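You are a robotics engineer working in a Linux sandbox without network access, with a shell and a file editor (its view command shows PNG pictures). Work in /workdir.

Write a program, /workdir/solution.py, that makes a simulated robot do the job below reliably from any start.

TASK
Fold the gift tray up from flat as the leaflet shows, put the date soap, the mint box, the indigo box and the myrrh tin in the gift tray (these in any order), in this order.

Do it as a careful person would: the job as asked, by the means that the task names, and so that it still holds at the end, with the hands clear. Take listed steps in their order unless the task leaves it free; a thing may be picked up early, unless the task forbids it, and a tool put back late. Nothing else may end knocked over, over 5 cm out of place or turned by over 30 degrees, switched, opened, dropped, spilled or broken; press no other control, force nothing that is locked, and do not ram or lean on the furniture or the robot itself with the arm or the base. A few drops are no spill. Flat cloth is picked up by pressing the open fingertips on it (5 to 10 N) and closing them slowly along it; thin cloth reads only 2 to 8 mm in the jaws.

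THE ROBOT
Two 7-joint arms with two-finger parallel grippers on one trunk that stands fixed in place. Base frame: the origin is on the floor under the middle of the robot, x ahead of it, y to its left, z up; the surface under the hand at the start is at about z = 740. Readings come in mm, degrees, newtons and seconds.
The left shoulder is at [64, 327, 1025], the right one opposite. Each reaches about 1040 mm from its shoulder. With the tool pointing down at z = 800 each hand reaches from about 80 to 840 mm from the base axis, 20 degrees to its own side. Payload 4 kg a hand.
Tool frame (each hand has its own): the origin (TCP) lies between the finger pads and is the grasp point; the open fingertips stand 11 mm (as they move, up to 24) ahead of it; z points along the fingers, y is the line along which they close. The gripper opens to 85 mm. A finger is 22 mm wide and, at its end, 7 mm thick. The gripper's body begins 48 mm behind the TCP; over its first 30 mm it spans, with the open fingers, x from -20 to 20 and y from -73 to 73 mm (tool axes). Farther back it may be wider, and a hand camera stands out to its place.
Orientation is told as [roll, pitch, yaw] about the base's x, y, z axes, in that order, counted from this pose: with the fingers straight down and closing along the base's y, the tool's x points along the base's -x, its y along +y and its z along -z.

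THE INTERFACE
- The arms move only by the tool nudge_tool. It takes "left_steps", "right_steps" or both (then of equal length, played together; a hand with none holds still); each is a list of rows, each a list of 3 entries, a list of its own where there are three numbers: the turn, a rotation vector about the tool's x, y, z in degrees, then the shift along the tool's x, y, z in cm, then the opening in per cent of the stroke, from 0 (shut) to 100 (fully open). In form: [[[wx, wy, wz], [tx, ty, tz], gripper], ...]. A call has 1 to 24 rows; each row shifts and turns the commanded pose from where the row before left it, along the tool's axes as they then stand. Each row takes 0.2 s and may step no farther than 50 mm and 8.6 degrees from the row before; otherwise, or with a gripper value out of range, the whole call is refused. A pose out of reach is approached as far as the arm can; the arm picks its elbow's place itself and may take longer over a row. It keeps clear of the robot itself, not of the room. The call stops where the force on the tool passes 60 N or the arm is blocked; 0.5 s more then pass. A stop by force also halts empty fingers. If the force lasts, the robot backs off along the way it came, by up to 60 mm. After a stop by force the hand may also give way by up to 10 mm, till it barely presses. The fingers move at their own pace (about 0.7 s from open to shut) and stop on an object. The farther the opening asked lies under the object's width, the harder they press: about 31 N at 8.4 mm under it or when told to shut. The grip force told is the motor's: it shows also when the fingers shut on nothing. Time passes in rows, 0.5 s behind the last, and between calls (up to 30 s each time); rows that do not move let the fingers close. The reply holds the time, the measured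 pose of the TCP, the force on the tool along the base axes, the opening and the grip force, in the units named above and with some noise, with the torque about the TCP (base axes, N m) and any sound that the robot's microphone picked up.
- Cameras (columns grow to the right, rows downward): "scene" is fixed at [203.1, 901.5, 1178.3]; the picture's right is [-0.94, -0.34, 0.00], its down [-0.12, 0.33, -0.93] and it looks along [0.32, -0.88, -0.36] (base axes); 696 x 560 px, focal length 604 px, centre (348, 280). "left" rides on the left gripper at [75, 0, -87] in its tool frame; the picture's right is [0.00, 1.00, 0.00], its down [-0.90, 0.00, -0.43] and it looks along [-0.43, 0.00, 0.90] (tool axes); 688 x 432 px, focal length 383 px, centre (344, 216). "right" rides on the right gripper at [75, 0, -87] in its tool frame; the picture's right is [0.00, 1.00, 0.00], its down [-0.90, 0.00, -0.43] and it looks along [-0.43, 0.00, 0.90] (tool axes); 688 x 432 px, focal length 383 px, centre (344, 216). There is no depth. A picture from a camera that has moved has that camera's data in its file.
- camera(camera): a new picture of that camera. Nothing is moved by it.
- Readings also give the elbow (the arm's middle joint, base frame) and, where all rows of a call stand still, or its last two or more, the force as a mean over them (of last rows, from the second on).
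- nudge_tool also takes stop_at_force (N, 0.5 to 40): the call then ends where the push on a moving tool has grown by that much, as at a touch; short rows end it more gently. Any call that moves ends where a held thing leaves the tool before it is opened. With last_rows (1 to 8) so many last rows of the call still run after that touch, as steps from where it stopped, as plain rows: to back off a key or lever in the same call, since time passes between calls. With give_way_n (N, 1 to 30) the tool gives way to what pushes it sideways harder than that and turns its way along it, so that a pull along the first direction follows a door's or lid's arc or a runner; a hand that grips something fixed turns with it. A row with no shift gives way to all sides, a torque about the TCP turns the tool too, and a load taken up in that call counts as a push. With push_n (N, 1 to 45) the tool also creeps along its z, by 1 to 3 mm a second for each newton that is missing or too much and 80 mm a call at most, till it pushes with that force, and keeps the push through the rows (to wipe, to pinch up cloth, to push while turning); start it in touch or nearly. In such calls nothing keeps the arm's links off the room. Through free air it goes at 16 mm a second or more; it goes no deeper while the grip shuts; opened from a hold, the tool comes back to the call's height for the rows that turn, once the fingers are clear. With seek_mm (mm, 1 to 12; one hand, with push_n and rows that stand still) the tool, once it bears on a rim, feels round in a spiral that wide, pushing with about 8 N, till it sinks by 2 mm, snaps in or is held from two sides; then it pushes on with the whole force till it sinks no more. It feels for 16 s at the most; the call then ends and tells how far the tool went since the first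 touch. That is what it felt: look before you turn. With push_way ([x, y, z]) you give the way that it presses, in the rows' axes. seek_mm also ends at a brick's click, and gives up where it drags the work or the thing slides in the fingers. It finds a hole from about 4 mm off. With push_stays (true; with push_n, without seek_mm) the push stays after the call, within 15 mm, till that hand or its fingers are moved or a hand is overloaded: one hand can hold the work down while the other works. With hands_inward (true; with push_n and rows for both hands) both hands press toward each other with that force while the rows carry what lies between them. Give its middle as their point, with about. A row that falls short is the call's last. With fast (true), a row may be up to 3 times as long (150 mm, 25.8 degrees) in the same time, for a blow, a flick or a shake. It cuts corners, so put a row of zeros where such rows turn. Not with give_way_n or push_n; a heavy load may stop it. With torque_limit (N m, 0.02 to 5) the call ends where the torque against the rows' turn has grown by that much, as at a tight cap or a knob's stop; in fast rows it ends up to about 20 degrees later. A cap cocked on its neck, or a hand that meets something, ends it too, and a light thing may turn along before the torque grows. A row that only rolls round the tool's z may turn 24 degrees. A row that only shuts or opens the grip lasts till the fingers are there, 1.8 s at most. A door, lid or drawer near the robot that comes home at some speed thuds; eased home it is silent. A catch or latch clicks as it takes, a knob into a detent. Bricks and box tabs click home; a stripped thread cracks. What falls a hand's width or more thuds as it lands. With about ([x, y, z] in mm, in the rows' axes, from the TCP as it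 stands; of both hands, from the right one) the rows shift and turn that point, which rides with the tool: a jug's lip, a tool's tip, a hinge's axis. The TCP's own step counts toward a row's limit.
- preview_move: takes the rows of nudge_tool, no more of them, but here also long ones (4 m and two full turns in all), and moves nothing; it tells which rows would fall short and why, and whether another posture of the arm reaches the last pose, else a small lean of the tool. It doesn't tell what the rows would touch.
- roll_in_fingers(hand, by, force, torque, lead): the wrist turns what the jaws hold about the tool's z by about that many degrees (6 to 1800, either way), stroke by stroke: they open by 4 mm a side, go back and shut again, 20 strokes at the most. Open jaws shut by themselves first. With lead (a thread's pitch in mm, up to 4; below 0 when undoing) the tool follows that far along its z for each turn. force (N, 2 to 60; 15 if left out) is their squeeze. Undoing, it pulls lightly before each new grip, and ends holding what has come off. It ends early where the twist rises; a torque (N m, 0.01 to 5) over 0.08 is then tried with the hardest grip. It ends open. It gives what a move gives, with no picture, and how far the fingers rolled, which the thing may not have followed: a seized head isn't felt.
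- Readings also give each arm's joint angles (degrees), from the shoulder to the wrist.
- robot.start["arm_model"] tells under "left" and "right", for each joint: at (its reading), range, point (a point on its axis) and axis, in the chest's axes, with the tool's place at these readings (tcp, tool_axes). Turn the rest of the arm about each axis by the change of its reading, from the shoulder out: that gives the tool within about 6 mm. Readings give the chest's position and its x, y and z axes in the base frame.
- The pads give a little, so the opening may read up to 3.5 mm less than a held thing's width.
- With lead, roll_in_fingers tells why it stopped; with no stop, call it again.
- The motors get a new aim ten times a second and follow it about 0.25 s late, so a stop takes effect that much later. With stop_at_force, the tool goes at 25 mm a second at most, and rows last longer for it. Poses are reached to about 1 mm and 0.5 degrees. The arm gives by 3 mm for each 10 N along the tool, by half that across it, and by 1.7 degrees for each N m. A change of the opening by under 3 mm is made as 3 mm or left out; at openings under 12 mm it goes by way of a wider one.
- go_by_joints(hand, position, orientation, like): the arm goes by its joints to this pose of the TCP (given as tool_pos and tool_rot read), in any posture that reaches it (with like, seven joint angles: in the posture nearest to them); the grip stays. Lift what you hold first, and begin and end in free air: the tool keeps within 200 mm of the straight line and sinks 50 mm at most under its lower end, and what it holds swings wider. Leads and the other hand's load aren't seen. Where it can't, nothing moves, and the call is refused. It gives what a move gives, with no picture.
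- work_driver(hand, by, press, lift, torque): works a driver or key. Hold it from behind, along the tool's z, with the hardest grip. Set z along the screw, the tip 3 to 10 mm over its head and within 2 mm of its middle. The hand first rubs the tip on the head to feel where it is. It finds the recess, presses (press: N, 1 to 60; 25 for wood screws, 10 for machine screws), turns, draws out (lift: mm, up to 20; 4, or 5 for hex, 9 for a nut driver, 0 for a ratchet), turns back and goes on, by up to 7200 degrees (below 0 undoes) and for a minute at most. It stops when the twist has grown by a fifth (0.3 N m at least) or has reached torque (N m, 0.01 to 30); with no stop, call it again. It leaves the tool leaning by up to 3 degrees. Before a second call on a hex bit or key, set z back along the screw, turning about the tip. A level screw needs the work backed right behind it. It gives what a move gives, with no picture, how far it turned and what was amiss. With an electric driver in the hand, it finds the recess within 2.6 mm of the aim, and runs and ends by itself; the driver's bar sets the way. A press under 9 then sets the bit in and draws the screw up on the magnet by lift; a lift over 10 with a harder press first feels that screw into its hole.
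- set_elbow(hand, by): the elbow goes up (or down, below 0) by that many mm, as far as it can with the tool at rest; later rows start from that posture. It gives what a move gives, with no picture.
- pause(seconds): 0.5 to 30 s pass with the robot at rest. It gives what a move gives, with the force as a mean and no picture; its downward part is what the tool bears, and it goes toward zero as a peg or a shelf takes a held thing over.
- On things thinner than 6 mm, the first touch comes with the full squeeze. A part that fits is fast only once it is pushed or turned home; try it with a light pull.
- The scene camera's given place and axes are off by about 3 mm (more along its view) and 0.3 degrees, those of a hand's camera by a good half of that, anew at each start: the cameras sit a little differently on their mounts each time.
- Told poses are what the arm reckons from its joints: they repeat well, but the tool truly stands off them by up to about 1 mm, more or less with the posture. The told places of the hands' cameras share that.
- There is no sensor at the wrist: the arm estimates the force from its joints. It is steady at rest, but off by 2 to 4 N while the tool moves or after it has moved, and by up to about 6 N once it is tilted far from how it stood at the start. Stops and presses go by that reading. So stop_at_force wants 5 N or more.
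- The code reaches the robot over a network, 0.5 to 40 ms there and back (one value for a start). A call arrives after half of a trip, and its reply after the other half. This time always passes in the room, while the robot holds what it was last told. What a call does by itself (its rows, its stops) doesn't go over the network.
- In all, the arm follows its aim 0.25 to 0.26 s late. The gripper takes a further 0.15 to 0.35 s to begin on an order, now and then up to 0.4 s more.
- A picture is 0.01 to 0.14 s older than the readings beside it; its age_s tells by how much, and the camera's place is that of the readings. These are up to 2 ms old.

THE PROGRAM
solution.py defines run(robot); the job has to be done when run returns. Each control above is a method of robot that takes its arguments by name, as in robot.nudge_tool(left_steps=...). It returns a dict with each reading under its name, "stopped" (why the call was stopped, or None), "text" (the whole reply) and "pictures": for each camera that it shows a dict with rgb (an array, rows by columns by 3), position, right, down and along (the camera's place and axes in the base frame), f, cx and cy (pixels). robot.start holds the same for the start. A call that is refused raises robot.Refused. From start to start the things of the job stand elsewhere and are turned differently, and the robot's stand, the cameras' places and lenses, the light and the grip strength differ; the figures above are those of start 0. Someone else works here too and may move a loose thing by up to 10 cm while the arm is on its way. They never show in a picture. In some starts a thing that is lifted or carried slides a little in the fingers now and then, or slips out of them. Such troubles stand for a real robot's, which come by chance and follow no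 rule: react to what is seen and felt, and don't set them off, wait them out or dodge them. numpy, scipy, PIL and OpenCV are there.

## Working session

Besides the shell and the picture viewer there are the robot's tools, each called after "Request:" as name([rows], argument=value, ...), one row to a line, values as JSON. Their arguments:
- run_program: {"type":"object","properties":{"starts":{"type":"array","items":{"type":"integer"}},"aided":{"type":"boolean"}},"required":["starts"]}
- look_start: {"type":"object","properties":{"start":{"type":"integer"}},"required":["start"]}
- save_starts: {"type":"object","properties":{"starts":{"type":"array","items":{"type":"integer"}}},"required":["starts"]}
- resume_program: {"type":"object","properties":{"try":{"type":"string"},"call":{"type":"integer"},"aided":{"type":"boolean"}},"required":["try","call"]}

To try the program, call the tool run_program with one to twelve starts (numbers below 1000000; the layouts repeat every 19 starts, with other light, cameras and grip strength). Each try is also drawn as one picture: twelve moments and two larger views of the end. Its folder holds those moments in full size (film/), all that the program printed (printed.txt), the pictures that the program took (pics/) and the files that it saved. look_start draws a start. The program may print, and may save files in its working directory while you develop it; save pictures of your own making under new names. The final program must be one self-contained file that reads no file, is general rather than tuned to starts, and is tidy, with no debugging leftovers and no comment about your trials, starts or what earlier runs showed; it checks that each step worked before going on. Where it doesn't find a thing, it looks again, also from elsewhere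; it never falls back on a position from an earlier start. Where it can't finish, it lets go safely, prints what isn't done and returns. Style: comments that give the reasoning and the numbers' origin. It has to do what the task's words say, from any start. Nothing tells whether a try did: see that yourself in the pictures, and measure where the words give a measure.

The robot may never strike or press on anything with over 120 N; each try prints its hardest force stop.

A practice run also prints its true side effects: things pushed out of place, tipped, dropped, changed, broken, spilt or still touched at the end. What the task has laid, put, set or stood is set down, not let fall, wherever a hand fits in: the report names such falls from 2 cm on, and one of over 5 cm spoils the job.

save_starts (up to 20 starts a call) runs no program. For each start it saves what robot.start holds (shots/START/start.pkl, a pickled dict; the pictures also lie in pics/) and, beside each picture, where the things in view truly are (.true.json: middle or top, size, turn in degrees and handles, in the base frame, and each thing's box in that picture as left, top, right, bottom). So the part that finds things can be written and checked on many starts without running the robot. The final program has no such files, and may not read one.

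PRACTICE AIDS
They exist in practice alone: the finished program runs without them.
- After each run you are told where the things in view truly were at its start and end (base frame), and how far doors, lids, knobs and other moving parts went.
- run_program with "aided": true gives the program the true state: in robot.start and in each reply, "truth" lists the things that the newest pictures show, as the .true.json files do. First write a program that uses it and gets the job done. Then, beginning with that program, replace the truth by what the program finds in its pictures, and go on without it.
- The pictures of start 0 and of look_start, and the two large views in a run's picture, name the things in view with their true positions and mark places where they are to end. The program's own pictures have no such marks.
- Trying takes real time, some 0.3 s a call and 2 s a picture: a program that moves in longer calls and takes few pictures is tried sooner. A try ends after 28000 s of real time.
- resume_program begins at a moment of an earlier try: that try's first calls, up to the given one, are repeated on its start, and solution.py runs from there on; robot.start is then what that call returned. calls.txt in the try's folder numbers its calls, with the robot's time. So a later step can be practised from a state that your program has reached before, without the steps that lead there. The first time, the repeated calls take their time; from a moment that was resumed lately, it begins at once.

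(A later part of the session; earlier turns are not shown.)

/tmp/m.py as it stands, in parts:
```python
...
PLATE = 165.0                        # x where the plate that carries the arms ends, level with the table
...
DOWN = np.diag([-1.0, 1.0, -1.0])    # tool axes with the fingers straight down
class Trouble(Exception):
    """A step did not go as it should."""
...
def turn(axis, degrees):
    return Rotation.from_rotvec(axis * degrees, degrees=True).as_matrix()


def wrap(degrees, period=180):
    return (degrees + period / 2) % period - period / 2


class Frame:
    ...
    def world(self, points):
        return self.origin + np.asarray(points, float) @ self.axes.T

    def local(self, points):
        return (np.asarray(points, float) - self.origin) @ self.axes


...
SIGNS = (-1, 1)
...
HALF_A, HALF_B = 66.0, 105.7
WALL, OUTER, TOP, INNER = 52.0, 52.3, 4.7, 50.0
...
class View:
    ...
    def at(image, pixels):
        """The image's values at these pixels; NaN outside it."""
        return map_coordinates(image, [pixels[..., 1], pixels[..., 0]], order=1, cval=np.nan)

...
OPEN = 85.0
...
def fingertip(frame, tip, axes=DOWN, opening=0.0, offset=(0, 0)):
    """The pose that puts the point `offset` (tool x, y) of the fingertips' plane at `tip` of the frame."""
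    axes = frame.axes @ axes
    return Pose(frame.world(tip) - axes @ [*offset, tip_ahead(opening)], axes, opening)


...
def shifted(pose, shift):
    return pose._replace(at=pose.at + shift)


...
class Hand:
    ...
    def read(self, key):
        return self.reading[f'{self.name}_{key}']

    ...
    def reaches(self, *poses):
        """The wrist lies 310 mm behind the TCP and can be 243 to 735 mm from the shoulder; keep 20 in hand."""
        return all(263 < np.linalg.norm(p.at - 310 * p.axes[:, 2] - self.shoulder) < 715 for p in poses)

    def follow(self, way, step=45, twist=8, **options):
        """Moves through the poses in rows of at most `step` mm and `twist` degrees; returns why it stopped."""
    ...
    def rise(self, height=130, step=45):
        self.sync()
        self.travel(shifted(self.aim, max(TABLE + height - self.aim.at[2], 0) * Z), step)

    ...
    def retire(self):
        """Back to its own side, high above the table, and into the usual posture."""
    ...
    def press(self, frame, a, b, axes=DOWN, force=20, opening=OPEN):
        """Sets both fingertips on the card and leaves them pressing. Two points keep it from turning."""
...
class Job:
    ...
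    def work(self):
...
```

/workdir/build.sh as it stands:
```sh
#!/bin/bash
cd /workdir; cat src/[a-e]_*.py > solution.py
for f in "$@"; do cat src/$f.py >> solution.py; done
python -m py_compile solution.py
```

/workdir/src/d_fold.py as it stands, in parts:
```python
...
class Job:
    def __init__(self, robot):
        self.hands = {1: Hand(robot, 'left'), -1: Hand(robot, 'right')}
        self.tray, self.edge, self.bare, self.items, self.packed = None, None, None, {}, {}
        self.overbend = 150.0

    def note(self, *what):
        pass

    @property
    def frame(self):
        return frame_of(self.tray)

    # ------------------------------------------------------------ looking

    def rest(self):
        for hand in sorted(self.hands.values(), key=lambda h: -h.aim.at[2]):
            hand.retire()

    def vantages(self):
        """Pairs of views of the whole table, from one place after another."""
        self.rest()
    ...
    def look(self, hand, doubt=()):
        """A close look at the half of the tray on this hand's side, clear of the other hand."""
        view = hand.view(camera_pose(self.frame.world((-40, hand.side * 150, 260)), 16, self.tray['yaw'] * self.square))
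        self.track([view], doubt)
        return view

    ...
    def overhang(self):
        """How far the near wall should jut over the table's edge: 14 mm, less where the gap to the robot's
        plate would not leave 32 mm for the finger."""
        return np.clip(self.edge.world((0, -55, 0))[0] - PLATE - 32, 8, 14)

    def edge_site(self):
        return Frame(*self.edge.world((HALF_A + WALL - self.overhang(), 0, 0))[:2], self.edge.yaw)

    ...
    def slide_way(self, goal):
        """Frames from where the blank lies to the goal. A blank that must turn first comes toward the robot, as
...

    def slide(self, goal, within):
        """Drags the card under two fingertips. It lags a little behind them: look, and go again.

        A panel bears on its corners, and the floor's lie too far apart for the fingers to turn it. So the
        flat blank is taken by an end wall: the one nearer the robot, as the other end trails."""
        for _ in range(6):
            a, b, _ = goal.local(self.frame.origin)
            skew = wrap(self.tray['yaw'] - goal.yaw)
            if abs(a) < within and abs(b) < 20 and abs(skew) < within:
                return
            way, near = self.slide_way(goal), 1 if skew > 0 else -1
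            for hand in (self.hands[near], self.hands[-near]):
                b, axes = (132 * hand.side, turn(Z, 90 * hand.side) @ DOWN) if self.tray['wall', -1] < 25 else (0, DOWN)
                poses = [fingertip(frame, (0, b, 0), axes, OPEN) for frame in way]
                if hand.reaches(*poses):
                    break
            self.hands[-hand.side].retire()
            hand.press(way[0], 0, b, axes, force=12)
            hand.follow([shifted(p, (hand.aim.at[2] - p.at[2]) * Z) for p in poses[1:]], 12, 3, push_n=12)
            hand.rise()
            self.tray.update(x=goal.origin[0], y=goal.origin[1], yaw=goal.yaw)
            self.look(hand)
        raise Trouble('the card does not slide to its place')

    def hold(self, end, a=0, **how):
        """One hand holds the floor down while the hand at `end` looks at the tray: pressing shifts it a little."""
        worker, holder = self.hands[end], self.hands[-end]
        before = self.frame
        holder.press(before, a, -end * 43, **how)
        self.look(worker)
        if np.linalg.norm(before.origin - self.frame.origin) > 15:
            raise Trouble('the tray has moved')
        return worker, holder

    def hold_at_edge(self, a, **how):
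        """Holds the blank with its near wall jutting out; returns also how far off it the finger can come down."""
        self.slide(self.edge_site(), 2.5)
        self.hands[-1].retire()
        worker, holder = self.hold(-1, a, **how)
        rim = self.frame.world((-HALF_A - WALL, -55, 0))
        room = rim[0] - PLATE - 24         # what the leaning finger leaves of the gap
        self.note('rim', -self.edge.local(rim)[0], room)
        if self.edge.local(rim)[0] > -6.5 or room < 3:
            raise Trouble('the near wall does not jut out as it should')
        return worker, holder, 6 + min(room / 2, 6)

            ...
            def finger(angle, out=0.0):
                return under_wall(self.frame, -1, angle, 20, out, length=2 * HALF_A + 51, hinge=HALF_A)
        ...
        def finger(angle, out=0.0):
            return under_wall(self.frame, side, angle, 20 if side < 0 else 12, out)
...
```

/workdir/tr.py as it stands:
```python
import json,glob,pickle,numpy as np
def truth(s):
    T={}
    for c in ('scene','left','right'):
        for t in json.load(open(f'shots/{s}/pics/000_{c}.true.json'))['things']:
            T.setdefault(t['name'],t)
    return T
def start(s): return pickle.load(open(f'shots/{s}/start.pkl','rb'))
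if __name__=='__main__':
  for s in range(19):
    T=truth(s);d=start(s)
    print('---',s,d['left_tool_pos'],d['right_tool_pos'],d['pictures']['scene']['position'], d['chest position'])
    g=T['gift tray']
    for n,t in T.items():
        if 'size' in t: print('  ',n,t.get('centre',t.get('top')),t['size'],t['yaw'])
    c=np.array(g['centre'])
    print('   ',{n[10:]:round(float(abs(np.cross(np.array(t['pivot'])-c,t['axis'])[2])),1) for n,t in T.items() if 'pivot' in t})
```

```bash
cd /workdir; cat $(ls -d runs/* | tail -1)/log.txt | cut -c1-220
```

```text
[40 0s] track x=408.2/407 y=-13.0/-12 yaw=36.2/36 q=0.98 e=0.3,0.3
[40 0s] survey date 513,267 0.98 mint 353,360 0.94 indi 509,-350 1.00 myrr 296,-398 1.00
[49 68s] track x=330.3/328 y=-0.9/-2 yaw=4.3/4 q=0.99 e=0.4,0.3
[57 84s] track x=329.1/327 y=-1.4/-2 yaw=3.4/3 q=0.98 e=0.3,0.3
[66 100s] track x=326.9/325 y=-2.5/-4 yaw=2.2/2 q=0.98 e=0.3,0.3
[75 116s] track x=322.7/321 y=-3.3/-4 yaw=0.8/1 q=0.98 e=0.3,0.3
[93 149s] calibrated x=320.8/321 y=-4.1/-4 yaw=0.7/1 0.96 [-0.99, -1.26, -0.02, -0.07, -0.03, -0.08] [0.43, 0.21, -2.16, 0.01, 0.02, 0.12] [207.6   0.  740. ] -1.91
[95 149s] track x=320.7/321 y=-4.5/-4 yaw=0.7/1 q=0.96 e=0.2,0.4
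[95 149s] survey date 511,267 0.97 mint 351,359 0.96 indi 510,-349 1.00 myrr 296,-398 1.00
[103 165s] track x=319.1/319 y=-5.0/-5 yaw=-1.0/-1 q=1.00 e=0.3,0.3
[109 176s] track x=318.8/319 y=-4.9/-5 yaw=-1.0/-1 q=0.99 e=0.3,0.3
[109 176s] rim 5.9 10.8 | x=319 y=-5 yaw=-1 | F [ 0  3 14] [ 0 -1 -1]
[109 176s] trouble | x=319 y=-5 yaw=-1 | F [ 0  3 14] [ 0 -1 -1]
Traceback (most recent call last):
  File "solution.py", line 1155, in run
    try: trial(restore(robot))
         ~~~~~^^^^^^^^^^^^^^^^
  File "solution.py", line 1160, in trial
    J.tray.update(x=408,y=-13,yaw=36.); J.work()
                                        ~~~~~~^^
  File "solution.py", line 1068, in work
    self.attempt('start far wall', self.start_far_wall)
    ~~~~~~~~~~~~^^^^^^^^^^^^^^^^^^^^^^^^^^^^^^^^^^^^^^^
  File "solution.py", line 1053, in attempt
    return step(*args)
  File "solution.py", line 737, in start_far_wall
    worker, holder, out = self.hold_at_edge(88, axes=turn(Y, 20) @ DOWN, force=15)
                          ~~~~~~~~~~~~~~~~~^^^^^^^^^^^^^^^^^^^^^^^^^^^^^^^^^^^^^^^
  File "solution.py", line 728, in hold_at_edge
    raise Trouble('the near wall does not jut out as it should')
<run_path>.Trouble: the near wall does not jut out as it should
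```

```bash
cd /workdir && python - <<'E'
s=open('src/d_fold.py').read()
a=s.index("    def slide(self, goal, within):"); b=s.index("    def hold(self, end")
s=s[:a]+'''    def slide(self, goal, within):
        """Drags the card under two fingertips till the middle of its near wall's right half is `within` mm.

        A panel bears on its corners, and the floor's lie too far apart for two fingers to turn it. So the flat
        blank is taken by the end wall that has the longer way, and turns about the other one. It lags behind
        the fingers, by about a sixth of a turn: hence 25 degrees at a time, and a look after each."""
        rim = (-HALF_A - WALL, -55, 0)
        for _ in range(9):
            a, b, _ = goal.local(self.frame.world(rim)) - rim
            if abs(a) < within and abs(b) < 25 and abs(wrap(self.tray['yaw'] - goal.yaw)) < within + 1:
                return
            way = [frame for frame in self.slide_way(goal) if abs(frame.yaw - self.tray['yaw']) < 28]
            flat = self.tray['wall', -1] < 25
            for end in sorted(SIGNS, key=lambda e: -abs(way[0].local(way[-1].world((0, 132 * e, 0)))[0])):
                hand, b = self.hands[end], 132 * end * flat
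                poses = [fingertip(f, (0, b, 0), turn(Z, 90 * end * flat + (f.yaw - way[0].yaw) / 8) @ DOWN, OPEN)
                         for f in way]
                if hand.reaches(*poses):
                    break
            self.hands[-end].retire()
            hand.press(way[0], 0, b, turn(Z, 90 * end * flat) @ DOWN, force=18)
            hand.follow([shifted(p, (hand.aim.at[2] - p.at[2]) * Z) for p in poses[1:]], 12, 3, push_n=18)
            hand.rise()
            self.tray.update(x=way[-1].origin[0], y=way[-1].origin[1], yaw=way[-1].yaw)
            self.look(hand)
        raise Trouble('the card does not slide to its place')

'''+s[b:]
s=s.replace('''less where the gap to the robot's
        plate would not leave 32 mm for the finger."""
        return np.clip(self.edge.world((0, -55, 0))[0] - PLATE - 32, 8, 14)''','''less where the gap to the robot's
        plate is so narrow that the finger, 24 mm as it leans, needs its share."""
        return np.clip(0.62 * (self.edge.world((0, -55, 0))[0] - PLATE - 24), 8, 14)''')
s=s.replace("self.slide(self.edge_site(), 2.5)","self.slide(self.edge_site(), 2 if self.overhang() < 14 else 3)")
s=s.replace('''16, self.tray['yaw'] * self.square))''','''16, self.edge.yaw))''').replace('''    @property
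    def square(self):
        return abs(self.tray['yaw']) < 25

''','')
open('src/d_fold.py','w').write(s)
E
python mock.py | cut -c1-200 | grep -v '{}'; python mkstate.py 038 95;  cat > src/x_trial.py <<'E'
def trial(J):
    J.tray.update(x=320.7,y=-4.4,yaw=0.7); Job.to_edge=lambda s:None; J.work()
E
./build.sh z_debug y_state x_trial
```

```text
state from 95
```

Request:
resume_program(try="038_start11", call=95, aided=true)

```text
start 11: the program ran to its end; ended at 693 s after 282 calls; force stops 0; side effects: gift tray is still touched; gift tray right inner is still touched; picture: runs/039_start11/film.png
truly, at the start (base frame, mm): gift tray middle [407.0, -12.0, 741.0], turned -54.0 degrees; date soap middle [484.0, 187.0, 757.0], turned 24.0 degrees; gift tray inside top [410.0, -10.0, 742.0], turned -54.0 degrees; mint box middle [287.0, 224.0, 762.0], turned -169.0 degrees; indigo box middle [508.0, -349.0, 755.0], turned -129.0 degrees; myrrh tin middle [296.0, -398.0, 756.0], turned 124.0 degrees; gift tray right inner wall middle [518.0, -164.0, 741.0], turned to 0.0 degrees (shut 90.0, open 0.0); gift tray right wall top middle [502.0, -142.0, 741.0], turned to 0.0 degrees (shut 90.0, open 0.0); gift tray right front ear middle [412.0, -173.0, 741.0], turned to 0.0 degrees (shut 90.0, open 0.0); gift tray right outer wall middle [485.0, -119.0, 741.0], turned to 0.0 degrees (shut 90.0, open 0.0); gift tray left back ear middle [401.0, 148.0, 741.0], turned to 0.0 degrees (shut 90.0, open 0.0); gift tray right back ear middle [558.0, -66.0, 741.0], turned to 0.0 degrees (shut 90.0, open 0.0); gift tray back wall middle [481.0, 42.0, 741.0], turned to 0.0 degrees (shut 90.0, open 0.0); gift tray left outer wall middle [329.0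, 94.0, 741.0], turned to 0.0 degrees (shut 90.0, open 0.0); gift tray left wall top middle [312.0, 117.0, 741.0], turned to 0.0 degrees (shut 90.0, open 0.0); leaflet middle [686.0, 67.0, 873.0], turned -82.0 degrees
truly, at the end (base frame, mm): gift tray middle [387.0, -8.0, 741.0], turned -91.0 degrees; date soap middle [511.0, 267.0, 757.0], turned 24.0 degrees; gift tray inside top [391.0, -8.0, 742.0], turned -91.0 degrees; mint box middle [352.0, 359.0, 762.0], turned -170.0 degrees; indigo box middle [508.0, -349.0, 755.0], turned -129.0 degrees; myrrh tin middle [296.0, -398.0, 756.0], turned 124.0 degrees; gift tray right inner wall middle [384.0, -122.0, 790.0], turned to 41.1 degrees (shut 90.0, open 0.0); gift tray right front ear middle [346.0, -111.0, 767.0], turned to 89.0 degrees (shut 90.0, open 0.0); gift tray right wall top middle [383.0, -148.0, 781.0], turned to 76.6 degrees (shut 90.0, open 0.0); gift tray right back ear middle [422.0, -115.0, 767.0], turned to 85.1 degrees (shut 90.0, open 0.0); gift tray right outer wall middle [384.0, -132.0, 760.0], turned to 46.6 degrees (shut 90.0, open 0.0); gift tray left front ear middle [351.0, 99.0, 767.0], turned to 85.8 degrees (shut 90.0, open 0.0); gift tray left back ear middle [428.0, 97.0, 767.0], turned to 84.2 degrees (shut 90.0, open 0.0); gift tray back wall middle [454.0, -10.0, 767.0], turned to 87.4 degrees (shut 90.0, open 0.0); gift tray front wall middle [319.0, -6.0, 767.0], turned to 86.4 degrees (shut 90.0, open 0.0); gift tray left outer wall middle [390.0, 124.0, 741.0], turned to 0.1 degrees (shut 90.0, open 0.0)
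truly, parts that move: gift tray right inner wall turns from 90 (shut) to 0 (open) degrees: 0 at the start, 0 to 77.2 on the way, 41.1 at the end; gift tray right wall top turns from 90 (shut) to 0 (open) degrees: 0 at the start, 0 to 102.9 on the way, 76.6 at the end; gift tray right front ear turns from 90 (shut) to 0 (open) degrees: 0 at the start, -48 to 152.7 on the way, 89 at the end; gift tray right outer wall turns from 90 (shut) to 0 (open) degrees: 0 at the start, 0 to 90.8 on the way, 46.6 at the end; gift tray left back ear turns from 90 (shut) to 0 (open) degrees: 0 at the start, -28.6 to 146.2 on the way, 84.2 at the end; gift tray right back ear turns from 90 (shut) to 0 (open) degrees: 0 at the start, -28.6 to 140.6 on the way, 85.1 at the end; gift tray back wall turns from 90 (shut) to 0 (open) degrees: 0 at the start, 0 to 150.3 on the way, 87.4 at the end; gift tray left outer wall turns from 90 (shut) to 0 (open) degrees: 0 at the start, 0 to 0.6 on the way, 0.1 at the end
end: the right hand met something at [384. -92. 815.]
^^^^^^^^
  File "solution.py", line 448, in feel
    raise Trouble(f'the {self.name} hand met something at {self.aim.at.round()}')
<run_path>.Trouble: the right hand met something at [384. -92. 815.]
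```

```bash
cd /workdir; cat $(ls -d runs/* | tail -1)/log.txt | cut -c1-220 | grep -v '^ *[~^]*$' | grep -v 'survey'
```

```text
[97 0s] track x=320.9/321 y=-4.5/-4 yaw=0.7/1 q=0.96 e=0.2,0.4
[99 0s] track x=320.9/321 y=-4.5/-4 yaw=0.7/1 q=0.96 e=0.2,0.4
[108 167s] track x=319.0/319 y=-2.5/-2 yaw=-0.9/-1 q=1.00 e=0.3,0.3
[117 182s] track x=318.6/319 y=-2.4/-2 yaw=-1.3/-1 q=0.97 e=0.3,0.3
[126 198s] track x=317.4/317 y=-2.7/-3 yaw=-1.3/-1 q=0.98 e=0.3,0.3
[135 214s] track w-=4/0 x=316.8/317 y=-2.9/-3 yaw=-1.3/-1 q=1.00 e=0.5,0.3
[144 229s] track x=316.1/316 y=-3.2/-3 yaw=-1.4/-1 q=0.99 e=0.5,0.3
[152 245s] track w-=4 x=316.5/316 y=-3.4/-3 yaw=-1.4/-1 q=1.00 e=0.5,0.3
[152 245s] rim 8.5 8.2 | x=316 y=-3 yaw=-1 | F [-4  6 16] [-1  0  0]
[162 265s] track w-=5 w+=29/20 x=318.5/319 y=-4.1/-4 yaw=-1.3/-1 q=1.00 e=0.4,0.3
[168 271s] track w-=7 w+=19 x=318.9/319 y=-3.9/-4 yaw=-1.2/-1 q=0.96 e=0.3,0.4
[177 288s] track w-=8/1 w+=25/20 x=318.9/319 y=-4.1/-4 yaw=-1.6/-2 q=1.00 e=0.5,0.3
[186 303s] track w-=7/1 w+=26/20 x=318.5/318 y=-4.0/-4 yaw=-1.8/-2 q=1.00 e=0.5,0.3
[195 319s] track w-=6/1 w+=26/20 x=317.4/317 y=-3.4/-3 yaw=-2.2/-2 q=1.00 e=0.5,0.3
[203 335s] track w-=6/1 w+=27/20 x=317.2/317 y=-3.6/-3 yaw=-2.2/-2 q=1.00 e=0.4,0.3
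[203 335s] rim 8.6 8.2 | x=317 y=-3 yaw=-2 w+=20 | F [-4  4 21] [-1  0  0]
[213 364s] track w-=86/86 e--=-7/-6 e-+=-12/-6 w+=28/20 x=319.1/319 y=-4.4/-4 yaw=-1.6/-2 q=0.99 e=0.5,0.4
[222 390s] track w-=92/92 e--=1/-24 e-+=-12/-24 w+=30/20 x=318.9/319 y=-4.9/-4 yaw=-1.6/-2 q=0.89 e=0.6,0.4
[230 399s] track w-=92 e--=3/-24 e-+=1/-24 w+=20 x=319.4/319 y=-4.7/-5 yaw=-1.6/-2 q=0.91 e=0.3,0.5
[236 411s] track w-=92/92 e--=3/-24 e-+=1/-24 w+=26/20 x=319.1/319 y=-5.0/-5 yaw=-1.7/-2 q=0.93 e=0.6,0.4
[245 438s] track w-=92/92 e-+=1/-24 w+=89/89 e+-=-15/-13 e++=-12/-13 x=318.8/319 y=-4.9/-5 yaw=-1.7/-2 q=0.91 e=0.6,0.4
[253 446s] track w-=93 e--=3/-24 e-+=2/-24 w+=89 e+-=-15/-13 e++=-14/-13 x=318.9/319 y=-4.8/-5 yaw=-1.5/-2 q=0.84 e=0.4,0.6
[262 462s] track w-=91/91 e-+=5/-24 w+=88/88 e+-=-15/-13 e++=-15/-13 x=383.3/383 y=-7.1/-8 yaw=-2.0/-2 q=0.94 e=0.6,0.4
[266 464s] track w-=90 e--=-0/-24 e-+=-1/-24 w+=91 e+-=-12/-13 e++=-14/-13 x=385.0/383 y=-8.4/-8 yaw=-1.8/-2 q=0.90 e=0.3,0.6
[272 477s] track w-=91/91 e--=4 e-+=-1/-24 w+=88/88 e+-=-15/-13 e++=-14/-13 x=382.8/383 y=-8.2/-8 yaw=-2.1/-2 q=0.96 e=0.6,0.4
[286 518s] track w-=85/85 e--=87/89 e-+=-1/-24 w+=83/83 e+-=85/81 e++=-14/-13 x=385.2/385 y=-7.8/-8 yaw=-1.2/-1 q=0.97 e=0.6,0.4
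[294 526s] track w-=85 e--=88/89 e-+=2/-24 w+=84 e+-=82/81 e++=-14/-13 x=385.4/385 y=-7.9/-7 yaw=-1.2/-1 q=0.92 e=0.3,0.5
[300 539s] track w-=84/85 e--=88/89 e-+=8 w+=83/83 e+-=82/81 e++=-15/-13 x=385.3/385 y=-6.8/-7 yaw=-1.2/-1 q=0.93 e=0.6,0.4
[314 580s] track w-=86/86 e--=88/89 e-+=87/86 w+=83/84 e+-=82/81 e++=86/84 x=385.7/385 y=-7.5/-7 yaw=-1.1/-1 q=0.97 e=0.6,0.4
[322 587s] track w-=88 e--=89/89 e-+=87/86 w+=83 e+-=78/81 e++=84/84 x=384.9/385 y=-7.5/-7 yaw=-1.2/-1 q=0.97 e=0.3,0.5
[324 590s] track w-=86/86 e--=91/89 e-+=87/86 w+=83/84 e+-=78/81 e++=84/84 x=385.5/385 y=-7.2/-7 yaw=-1.2/-1 q=0.95 e=0.6,0.4
[334 612s] track w-=86/86 o-=21/19 e--=93/88 e-+=87/86 w+=89/89 e+-=78/82 e++=84/84 x=385.7/386 y=-8.4/-8 yaw=-1.4/-1 q=0.89 e=0.6,0.4
[340 622s] track w-=86/86 o-=21 e--=94/88 e-+=87/86 w+=89/89 e+-=78/82 e++=84/84 x=386.0/386 y=-8.3/-8 yaw=-1.5/-1 q=0.90 e=0.6,0.4
[344 637s] pinched 2.0 | x=386 y=-8 yaw=-1 o-=87 e--=89 e+-=89 e-+=86 e++=84 w-=86 w+=85 | F [-4  1 19] [-1  0  0]
[352 653s] track w-=86/86 o-=25 t-=46/47 e--=93/89 e-+=87/86 w+=84/85 e+-=78/81 e++=84/84 x=386.5/386 y=-6.7/-8 yaw=-1.5/-1 q=0.95 e=0.5,0.5
[356 667s] rolled | x=387 y=-8 yaw=-1 t-=103 i-=48 o-=90 e+-=90 e--=90 e-+=86 e++=84 w+=86 w-=86 | F [-4  1 19] [ 1 -1  3]
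[358 669s] squeeze 18 18.7 | x=387 y=-8 yaw=-1 t-=103 i-=58 o-=90 e+-=90 e--=90 e-+=86 e++=84 w+=86 w-=86 | F [-4  1 19] [2 0 0]
[359 670s] squeeze 14 17.3 | x=387 y=-8 yaw=-1 t-=100 i-=63 o-=89 e+-=90 e--=90 e-+=86 e++=84 w+=86 w-=86 | F [-4  1 19] [3 2 1]
[360 672s] squeeze 11 16.0 | x=387 y=-8 yaw=-2 t-=95 i-=70 o-=89 e+-=90 e--=90 e-+=86 e++=84 w+=86 w-=86 | F [-4  1 19] [2 3 2]
[362 674s] squeeze 18 18.4 | x=387 y=-8 yaw=-2 i-=61 t-=100 o-=90 e--=90 e+-=90 e-+=86 e++=84 w+=86 w-=86 | F [-4  1 19] [-2  0  0]
[363 675s] squeeze 14 17.3 | x=387 y=-8 yaw=-1 i-=66 t-=98 o-=89 e--=90 e+-=90 e-+=86 e++=84 w+=86 w-=86 | F [-4  1 19] [-2  1  0]
[364 676s] squeeze 11 15.6 | x=387 y=-8 yaw=-1 i-=75 t-=91 o-=89 e--=90 e+-=90 e-+=86 e++=84 w+=86 w-=86 | F [-4  1 19] [-2  3  0]
[366 679s] squeeze 18 18.0 | x=387 y=-8 yaw=-1 i-=66 t-=96 o-=90 e+-=90 e--=90 e-+=86 e++=84 w+=86 w-=86 | F [-4  1 19] [ 1 -2  0]
[367 680s] squeeze 14 16.7 | x=387 y=-8 yaw=-1 i-=69 t-=96 o-=90 e+-=90 e--=90 e-+=86 e++=84 w+=86 w-=86 | F [-4  1 19] [1 0 0]
[368 681s] squeeze 11 15.0 | x=387 y=-8 yaw=-1 i-=77 t-=90 o-=89 e--=90 e+-=90 e-+=86 e++=84 w+=86 w-=86 | F [-4  1 19] [2 2 2]
[374 689s] pressed 0 | x=387 y=-8 yaw=-1 i-=15 t-=102 e--=89 e+-=84 o-=34 e++=84 e-+=86 w+=88 w-=86 | F [-4  1 19] [ 0 -5  4]
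[377 693s] trouble | x=387 y=-8 yaw=-1 i-=41 e--=89 t-=77 e+-=85 o-=47 e-+=86 e++=84 w+=87 w-=86 | F [-4  1 19] [ 0 -1  3]
Traceback (most recent call last):
  File "solution.py", line 1154, in run
    try: trial(restore(robot))
  File "solution.py", line 1159, in trial
    J.tray.update(x=320.7,y=-4.4,yaw=0.7); Job.to_edge=lambda s:None; J.work()
  File "solution.py", line 1074, in work
    self.attempt('end', self.close_end, end)
  File "solution.py", line 1052, in attempt
    return step(*args)
  File "solution.py", line 901, in close_end
    self.lock_flap(worker, end)
  File "solution.py", line 889, in lock_flap
    hand.come_down(astride(40), 60)
  File "solution.py", line 452, in come_down
    self.feel([pose], 12, step=20)
  File "solution.py", line 448, in feel
    raise Trouble(f'the {self.name} hand met something at {self.aim.at.round()}')
<run_path>.Trouble: the right hand met something at [384. -92. 815.]
```

```bash
cd /workdir && cat build.sh && wc -l src/*.py && cat src/a_base.py src/b_vision.py
```

```text
#!/bin/bash
cd /workdir; cat src/[a-e]_*.py > solution.py
for f in "$@"; do cat src/$f.py >> solution.py; done
python -m py_compile solution.py
   44 src/a_base.py
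  301 src/b_vision.py
  148 src/c_hand.py
  414 src/d_fold.py
  181 src/e_pack.py
    2 src/x_trial.py
   14 src/y_state.py
   55 src/z_debug.py
 1159 total
from collections import namedtuple

import cv2
import numpy as np
from scipy.ndimage import map_coordinates
from scipy.spatial.transform import Rotation

TABLE = 740.0                        # height of the table top (task text)
PLATE = 165.0                        # x where the plate that carries the arms ends, level with the table
X, Y, Z = np.eye(3)
DOWN = np.diag([-1.0, 1.0, -1.0])    # tool axes with the fingers straight down


class Trouble(Exception):
    """A step did not go as it should."""


def sin(degrees):
    return np.sin(np.radians(degrees))


def cos(degrees):
    return np.cos(np.radians(degrees))


def turn(axis, degrees):
    return Rotation.from_rotvec(axis * degrees, degrees=True).as_matrix()


def wrap(degrees, period=180):
    return (degrees + period / 2) % period - period / 2


class Frame:
    """Axes that lie on the table: a (about ahead), b (about to the left) and the height."""

    def __init__(self, x, y, yaw):
        self.origin, self.yaw, self.axes = np.array([x, y, TABLE]), yaw, turn(Z, yaw)

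    def world(self, points):
        return self.origin + np.asarray(points, float) @ self.axes.T

    def local(self, points):
        return (np.asarray(points, float) - self.origin) @ self.axes


# ---------------------------------------------------------------- shapes
# A thing's state is a dict: x, y and yaw, and for the tray the angle of every crease
# (0 = flat, 90 = folded). `side` is -1 for the long wall nearer the robot and +1 for the
# farther one; `end` is -1 for the right end and +1 for the left one.

SIGNS = (-1, 1)
FLAT = {key: 0.0 for i in SIGNS for key in
        [('wall', i), ('outer', i), ('top', i), ('inner', i), ('ear', i, -1), ('ear', i, 1)]}

# The blank, in mm: half the floor, and the panels' lengths from crease to crease or edge.
HALF_A, HALF_B = 66.0, 105.7
WALL, OUTER, TOP, INNER = 52.0, 52.3, 4.7, 50.0
EAR_HINGE = 103.4
EAR = ((50.7, 0), (48, 37), (34.7, 61.6), (6, 61.6), (1.7, 57), (1.7, 0))   # (height, length)

# The things to pack: length, width and height in mm.
SOAP, MINT, INDIGO, TIN = 'date soap', 'mint box', 'indigo box', 'myrrh tin'
SIZES = {SOAP: (55, 50, 34), MINT: (52, 42, 44), INDIGO: (50, 40, 30), TIN: (50, 50, 32)}


def frame_of(state):
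    return Frame(state['x'], state['y'], state['yaw'])


def tray_panels(state):
    """The corners of the card's panels, in the middle of its 2 mm of thickness."""
    panels = [[(a * HALF_A, b * HALF_B, 1) for a, b in ((-1, -1), (1, -1), (1, 1), (-1, 1))]]
    for side in SIGNS:
        foot, angle = np.array([side * HALF_A, 0, 1]), state['wall', side]
        up = side * cos(angle) * X + sin(angle) * Z
        inward = -side * sin(angle) * X + cos(angle) * Z
        panels.append([foot + h * up + e * EAR_HINGE * Y for h, e in ((0, -1), (WALL, -1), (WALL, 1), (0, 1))])
        for end in SIGNS:
            angle = state['ear', side, end]
            along = end * cos(angle) * Y + sin(angle) * inward
            panels.append([foot + end * EAR_HINGE * Y + h * up + r * along for h, r in EAR])
    for end in SIGNS:
        hinge, slope = np.array([0, end * HALF_B, 1]), 0
        for part, length, near, far in (('outer', OUTER, 67, 67), ('top', TOP, 64, 64), ('inner', INNER, 64, 61)):
            slope += state[part, end]
            edge = hinge + length * (end * cos(slope) * Y + sin(slope) * Z)
            panels.append([hinge - near * X, edge - far * X, edge + far * X, hinge + near * X])
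            hinge = edge
    frame = frame_of(state)
    return [frame.world(corners) for corners in panels]


def tray_faces(state, view):
    """The red faces that a camera sees: 1 mm from each panel's middle, on the camera's side."""
    faces = []
    for p in tray_panels(state):
        normal = np.cross(p[1] - p[0], p[-1] - p[0])
        normal /= np.linalg.norm(normal)
        faces.append(p + normal * np.clip(normal @ (view.eye - p[0]) / 10, -1, 1))
    return faces


def item_faces(name, state):
    """A box or (the tin) a prism of 12 sides. Of the bright things only the top stands out."""
    length, width, height = SIZES[name]
    if name == TIN:
        plan = [(0.51 * width * cos(t), 0.51 * width * sin(t)) for t in range(0, 360, 30)]
    else:
        plan = [(a * length / 2, b * width / 2) for a, b in ((-1, -1), (1, -1), (1, 1), (-1, 1))]
    top, foot = (frame_of(state).world([(a, b, state['z'] + h) for a, b in plan]) for h in (height, 0))
    sides = [np.array([top[i - 1], top[i], foot[i], foot[i - 1]]) for i in range(len(plan))]
    return [top] if name in (SOAP, TIN) else [top] + sides


# ---------------------------------------------------------------- seeing

class View:
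    """A picture, balanced so that the grey table reads about 1 in all three colours.

    `fix` is the camera's mounting error: a shift (mm) and a turn (degrees) in its own axes."""

    def __init__(self, picture, fix=np.zeros(6)):
        self.told = np.array(picture['position'], float), np.array([picture[k] for k in ('right', 'down', 'along')])
        self.focus, self.centre = picture['f'], np.array([picture['cx'], picture['cy']]) - 0.5
        self.mount(fix)
        rgb = cv2.GaussianBlur(picture['rgb'].astype(np.float32), (0, 0), 0.8)
        pixels = rgb[::4, ::4].reshape(-1, 3)
        grey = pixels[(pixels.min(1) > 0.62 * pixels.max(1)) & (pixels.max(1) > 65)]
        level = np.float32(np.median(grey, 0) if len(grey) > 100 else [128] * 3)
        self.rgb = np.minimum(rgb / level, 255 / level.max())      # burnt-out white stays white
        self.bright = self.rgb.max(2)
        r, g, b = np.moveaxis(self.rgb, 2, 0)
        # Red, but not the orange of the table's stains or of the floor, which gives about 0.
        self.red = np.minimum(r - g, r - 2 * g + b)

    def mount(self, fix):
        eye, axes = self.told
        self.eye, self.axes = eye + fix[:3] @ axes, Rotation.from_rotvec(fix[3:], degrees=True).as_matrix() @ axes

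    def project(self, points):
        q = (points - self.eye) @ self.axes.T
        return self.centre + self.focus * q[..., :2] / np.maximum(q[..., 2:], 1.0)

    @staticmethod
    def at(image, pixels):
        """The image's values at these pixels; NaN outside it."""
        return map_coordinates(image, [pixels[..., 1], pixels[..., 0]], order=1, cval=np.nan)

    def plan(self, image, corner, size, height, step):
        """The image as a map of the level plane at that height: rows along x, columns along y."""
        x, y = np.meshgrid(*(c + np.arange(0, s, step) for c, s in zip(corner, size)), indexing='ij')
        return self.at(image, self.project(np.dstack([x, y, np.full(x.shape, TABLE + height)])))

    def card(self):
        """+1 where the picture is red, -1 where it is not, 0 where something black hides the view."""
        return np.clip((self.red / (self.bright + 0.05) - 0.27) * 10, -1, 1) * (self.bright > 0.4)

    def hues(self):
        """How green, blue and yellow each pixel is; logarithms, so that shade does not count."""
        r, g, b = np.moveaxis(np.log(self.rgb + 0.1), 2, 0)
        lit = np.clip(self.bright * 8 - 1.6, 0, 1)
        return {MINT: lit * (g - np.maximum(r, b - 0.1)), INDIGO: lit * (b - np.maximum(r, g)),
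                TIN: lit * (np.minimum(r, g) - b)}

    def ink(self, name):
        """An image in which the item is higher than the table. Glare may bleach the tin's lid, and the
        soap is nearly grey, but both tops are brighter than the table."""
        if name in (MINT, INDIGO):
            return np.clip(self.hues()[name], 0.015, 0.12) * 3
        light = np.log(np.maximum(self.rgb[..., :2].mean(2), 0.5))
        return light + 0.3 * np.clip(self.hues()[TIN], 0, 0.8) if name == TIN else light


def silhouette(polygons, size):
    image = np.zeros(size, np.float32)
    for corners in polygons:
        cv2.fillPoly(image, [np.round(np.clip(corners, -4e3, 4e3) * 8).astype(np.int32)], 1.0, shift=3)
    return image


def rim_points(faces, view, spacing):
    """Points of the faces' outline in the picture, as weights of their corners, their outward
    normals, and how many there would be if nothing hid them."""
    corners, pixels = np.vstack(faces), [view.project(face) for face in faces]
    weights, normals, first = [], [], 0
    for face, uv in zip(faces, pixels):
        for i in range(len(face)):
            j = (i + 1) % len(face)
            du, dv = uv[j] - uv[i]
            normal = np.array([dv, -du]) / max(np.hypot(du, dv), 1e-6)
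            count = int(np.linalg.norm(face[j] - face[i]) / spacing) * (np.hypot(du, dv) > 4)
            for t in np.arange(1, count + 1) / (count + 1):
                weights.append(np.bincount([first + i, first + j], [1 - t, t], len(corners)))
                normals.append(normal * np.sign(normal @ (uv[i] - uv.mean(0))))
        first += len(face)
    weights, normals = np.reshape(weights, (-1, len(corners))), np.reshape(normals, (-1, 2))
    cover, uv = silhouette(pixels, view.red.shape), view.project(weights @ corners)
    outer = ~(view.at(cover, uv + 2.5 * normals) + view.at(cover, uv + 5 * normals) > 0)
    lit = view.at(view.bright, uv + 4 * normals) > 0.4      # in the picture, and not behind a black finger
    return weights[outer & lit], normals[outer & lit], outer.sum()


def find_edges(view, ink, uv, normals, reach, least):
    """Along each normal, the place where the ink falls most steeply, and whether it falls by `least`."""
    steps = np.arange(-reach - 2, reach + 2.1, 0.5)
    lines = uv[:, None] + steps[:, None] * normals[:, None]
    profile = view.at(ink, lines)
    good = (profile[:, :-8] - profile[:, 8:] > least) & (view.at(view.bright, lines[:, 8:]) > 0.4)
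    slope = np.nan_to_num(profile[:, 2:-6] - profile[:, 6:-2])
    best = np.argmax(np.where(good, slope, -9), 1)
    rows, k = np.arange(len(uv)), np.clip(best, 1, slope.shape[1] - 2)
    a, b, c = (slope[rows, k + d] for d in (-1, 0, 1))
    offset = steps[4:-4][k] + 0.25 * np.clip((c - a) / np.maximum(2 * b - a - c, 1e-6), -1, 1)
    return uv + offset[:, None] * normals, good[rows, best] & (best == k)


def fit_outline(inked, shape, guess, spread, least, reaches=(12, 7, 4, 3), spacing=6, whole=False):
    """Adjusts the entries of `guess` that `spread` names (with their expected errors) till the shape's
    outline lies on the edges in the (view, ink) pairs. Returns the state, the share of the outline
    that lies on an edge, and the errors that are left."""
    keys, sigma = list(spread), np.array(list(spread.values()), float)
    x = start = np.array([guess[k] for k in keys], float)
    for reach in reaches:
        matches, total = [], 0
        for view, ink in inked:
            faces = shape({**guess, **dict(zip(keys, x))}, view)
            weights, normals, count = rim_points(faces, view, spacing)
            targets, found = find_edges(view, ink, view.project(weights @ np.vstack(faces)), normals, reach, least)
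            matches.append((view, weights[found], normals[found], targets[found]))
            total += count if whole else len(weights)

        def misses(values):
            state = {**guess, **dict(zip(keys, values))}
            return np.concatenate([((view.project(w @ np.vstack(shape(state, view))) - t) * n).sum(1)
                                   for view, w, n, t in matches])
        miss = misses(x)
        slopes = np.array([misses(x + 0.1 * e) - miss for e in np.eye(len(x))]).T * 10
        before = x
        for _ in range(5):
            left = miss + slopes @ (x - before)
            # Far misses count less; and as neighbouring points err alike, each counts as 2 px uncertain.
            trust = 1 / (1 + (4 * left / reach) ** 2) / 2 ** 2
            normal = slopes.T @ (trust[:, None] * slopes) + np.diag(sigma ** -2)
            x = x - np.linalg.solve(normal, slopes.T @ (trust * left) + (x - start) / sigma ** 2)
    share = (abs(misses(x)) < 2.5).sum() / max(total, 12)
    return {**guess, **dict(zip(keys, x))}, share, dict(zip(keys, np.sqrt(np.diag(np.linalg.inv(normal)))))


def search_tray(views, state, radius, yaws, step=4):
    """The place within `radius` and the yaw where the tray's silhouette covers most red and least else."""
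    middle, half = np.array([state['x'], state['y']]), 260
    maps = [np.nan_to_num(v.plan(v.card(), middle - radius - half, [2 * (radius + half)] * 2, 2, step)) for v in views]
    best = (-np.inf, state)
    for yaw in yaws:
        score = 0
        for view, evidence in zip(views, maps):
            cast = [view.eye + (f - view.eye) * (TABLE + 2 - view.eye[2]) / (f[:, 2:] - view.eye[2])
                    for f in tray_faces({**state, 'yaw': yaw}, view)]
            mask = silhouette([(c[:, :2] - middle + half)[:, ::-1] / step for c in cast], (2 * half // step,) * 2)
            fringe = cv2.dilate(mask, np.ones((7, 7))) - mask
            score = score + cv2.matchTemplate(evidence, mask - fringe, cv2.TM_CCORR)
        if score.max() > best[0]:
            x, y = middle - radius + step * np.array(np.unravel_index(score.argmax(), score.shape))
            best = (score.max(), {**state, 'x': x, 'y': y, 'yaw': yaw})
    return best[1]


def scan_crease(views, state, key, angles):
    """The crease's angle that explains the red best; the expected one wins where none is clearly better."""
    def score(angle):
        return sum((evidence * silhouette([v.project(f) for f in tray_faces({**state, key: angle}, v)],
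                                          evidence.shape)).sum() for v, evidence in cards)
    cards = [(v, v.card()) for v in views]
    best = max(angles, key=score)
    return best if score(best) > score(state[key]) + 250 else state[key]


def find_item(view, name, edge, floor=0.0):
    """The item's state in this view and how sure that is (0 to 1), or (None, 0)."""
    ink, hues, step, corner = view.ink(name), view.hues(), 3, np.array([150, -750])
    plan = view.plan(ink, corner, (800, 1500), floor + SIZES[name][2] - 4, step)
    places = np.dstack(np.indices(plan.shape)) * step + corner
    # A blob of its size: higher in its ink than all but one of eight places 48 mm around it.
    core = cv2.blur(np.nan_to_num(plan, nan=-1), (9, 9))
    around = cv2.blur(np.nan_to_num(plan, nan=0), (4, 4))
    ring = np.sort([np.roll(around, (round(16 * cos(t)), round(16 * sin(t))), (0, 1)) for t in range(0, 360, 45)], 0)
    contrast = (core - ring[-2]) * ((places - edge.origin[:2]) @ edge.axes[:2, 0] > 0)
    best = (None, 0)
    for _ in range(5):
        peak = np.unravel_index(contrast.argmax(), contrast.shape)
        height, near = contrast[peak], np.linalg.norm(places - places[peak], axis=2)
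        if height < 0.08 or best[1] > 0.85:
            break
        x, y = np.average(places[near < 25], 0, np.maximum(contrast[near < 25] - 0.7 * height, 0))
        contrast[near < 50] = 0
        guess = dict(x=x, y=y, z=floor, yaw=0)
        top = silhouette([view.project(item_faces(name, guess)[0])], ink.shape) > 0
        green, blue, yellow = (np.percentile(hues[k][top], 75) for k in (MINT, INDIGO, TIN))
        if name != (MINT if green > 0.06 else INDIGO if blue > 0.06 else name if name in (SOAP, TIN) else None) \
                or (name == SOAP and yellow > 0.45) or (name == TIN and yellow < 0.15):
            continue
        for yaw in (0,) if name == TIN else range(0, 180, 30):
            state, share, _ = fit_outline([(view, ink)], lambda s, v: item_faces(name, s), {**guess, 'yaw': yaw},
                                          dict(x=8, y=8, yaw=1 if name == TIN else 20), 0.3 * height,
                                          (9, 6, 4, 4), spacing=5, whole=True)
            if share > max(best[1], 0.7):
                best = (state, share)
    return best


def find_edge(views):
    """The table's front edge, as a frame at y = 0 whose a axis points into the table; None if not seen."""
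    points, start = [], PLATE + 12
    for view in views:
        # The table is the only thing here with much blue in it: the floor is brown, the card red.
        blue = view.plan(view.rgb[..., 2], (start, -420), (300, 840), 0, 1)[:, ::10]
        for y, column in zip(range(-420, 420, 10), blue.T):
            rise = np.nan_to_num(column[6:] - column[:-6])
            wide = np.convolve(column > 0.55, np.ones(14), 'valid')[6:] == 14
            hits = np.flatnonzero((rise[:len(wide)] > 0.3) & wide)
            if len(hits):
                slope = np.maximum(np.nan_to_num(np.diff(column[hits[0]:hits[0] + 11])), 1e-6) ** 2
                points.append((start + hits[0] + 0.5 + np.average(range(len(slope)), weights=slope), y))
    if len(points) < 15:
        return None
    x, y = np.transpose(points)
    slope, offset = max(((s, o) for s in np.linspace(-0.3, 0.3, 61) for o in (x - s * y)[::2]),
                        key=lambda line: (abs(x - line[0] * y - line[1]) < 3).sum())
    for _ in range(2):
        on = abs(x - slope * y - offset) < 3
        slope, offset = np.polyfit(y[on], x[on], 1)
    return Frame(offset, 0, -np.degrees(np.arctan(slope))) if on.sum() >= 15 else None


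MAP_CORNER, MAP_SIZE, MAP_STEP = np.array([160, -740]), (800, 1480), 4


def bare_table(views):
    """A map of how far each place is from anything but bare table (grey, or stained orange)."""
    bare = False
    for view in views:
        plain = (view.rgb[..., 2] > 0.45) & (view.red < 0.15) & (view.bright < 1.5)
        bare = bare | (view.plan(np.float32(plain), MAP_CORNER, MAP_SIZE, 0, MAP_STEP) > 0.5)
    return cv2.distanceTransform(cv2.medianBlur(np.uint8(bare), 3), cv2.DIST_L2, 5) * MAP_STEP
```

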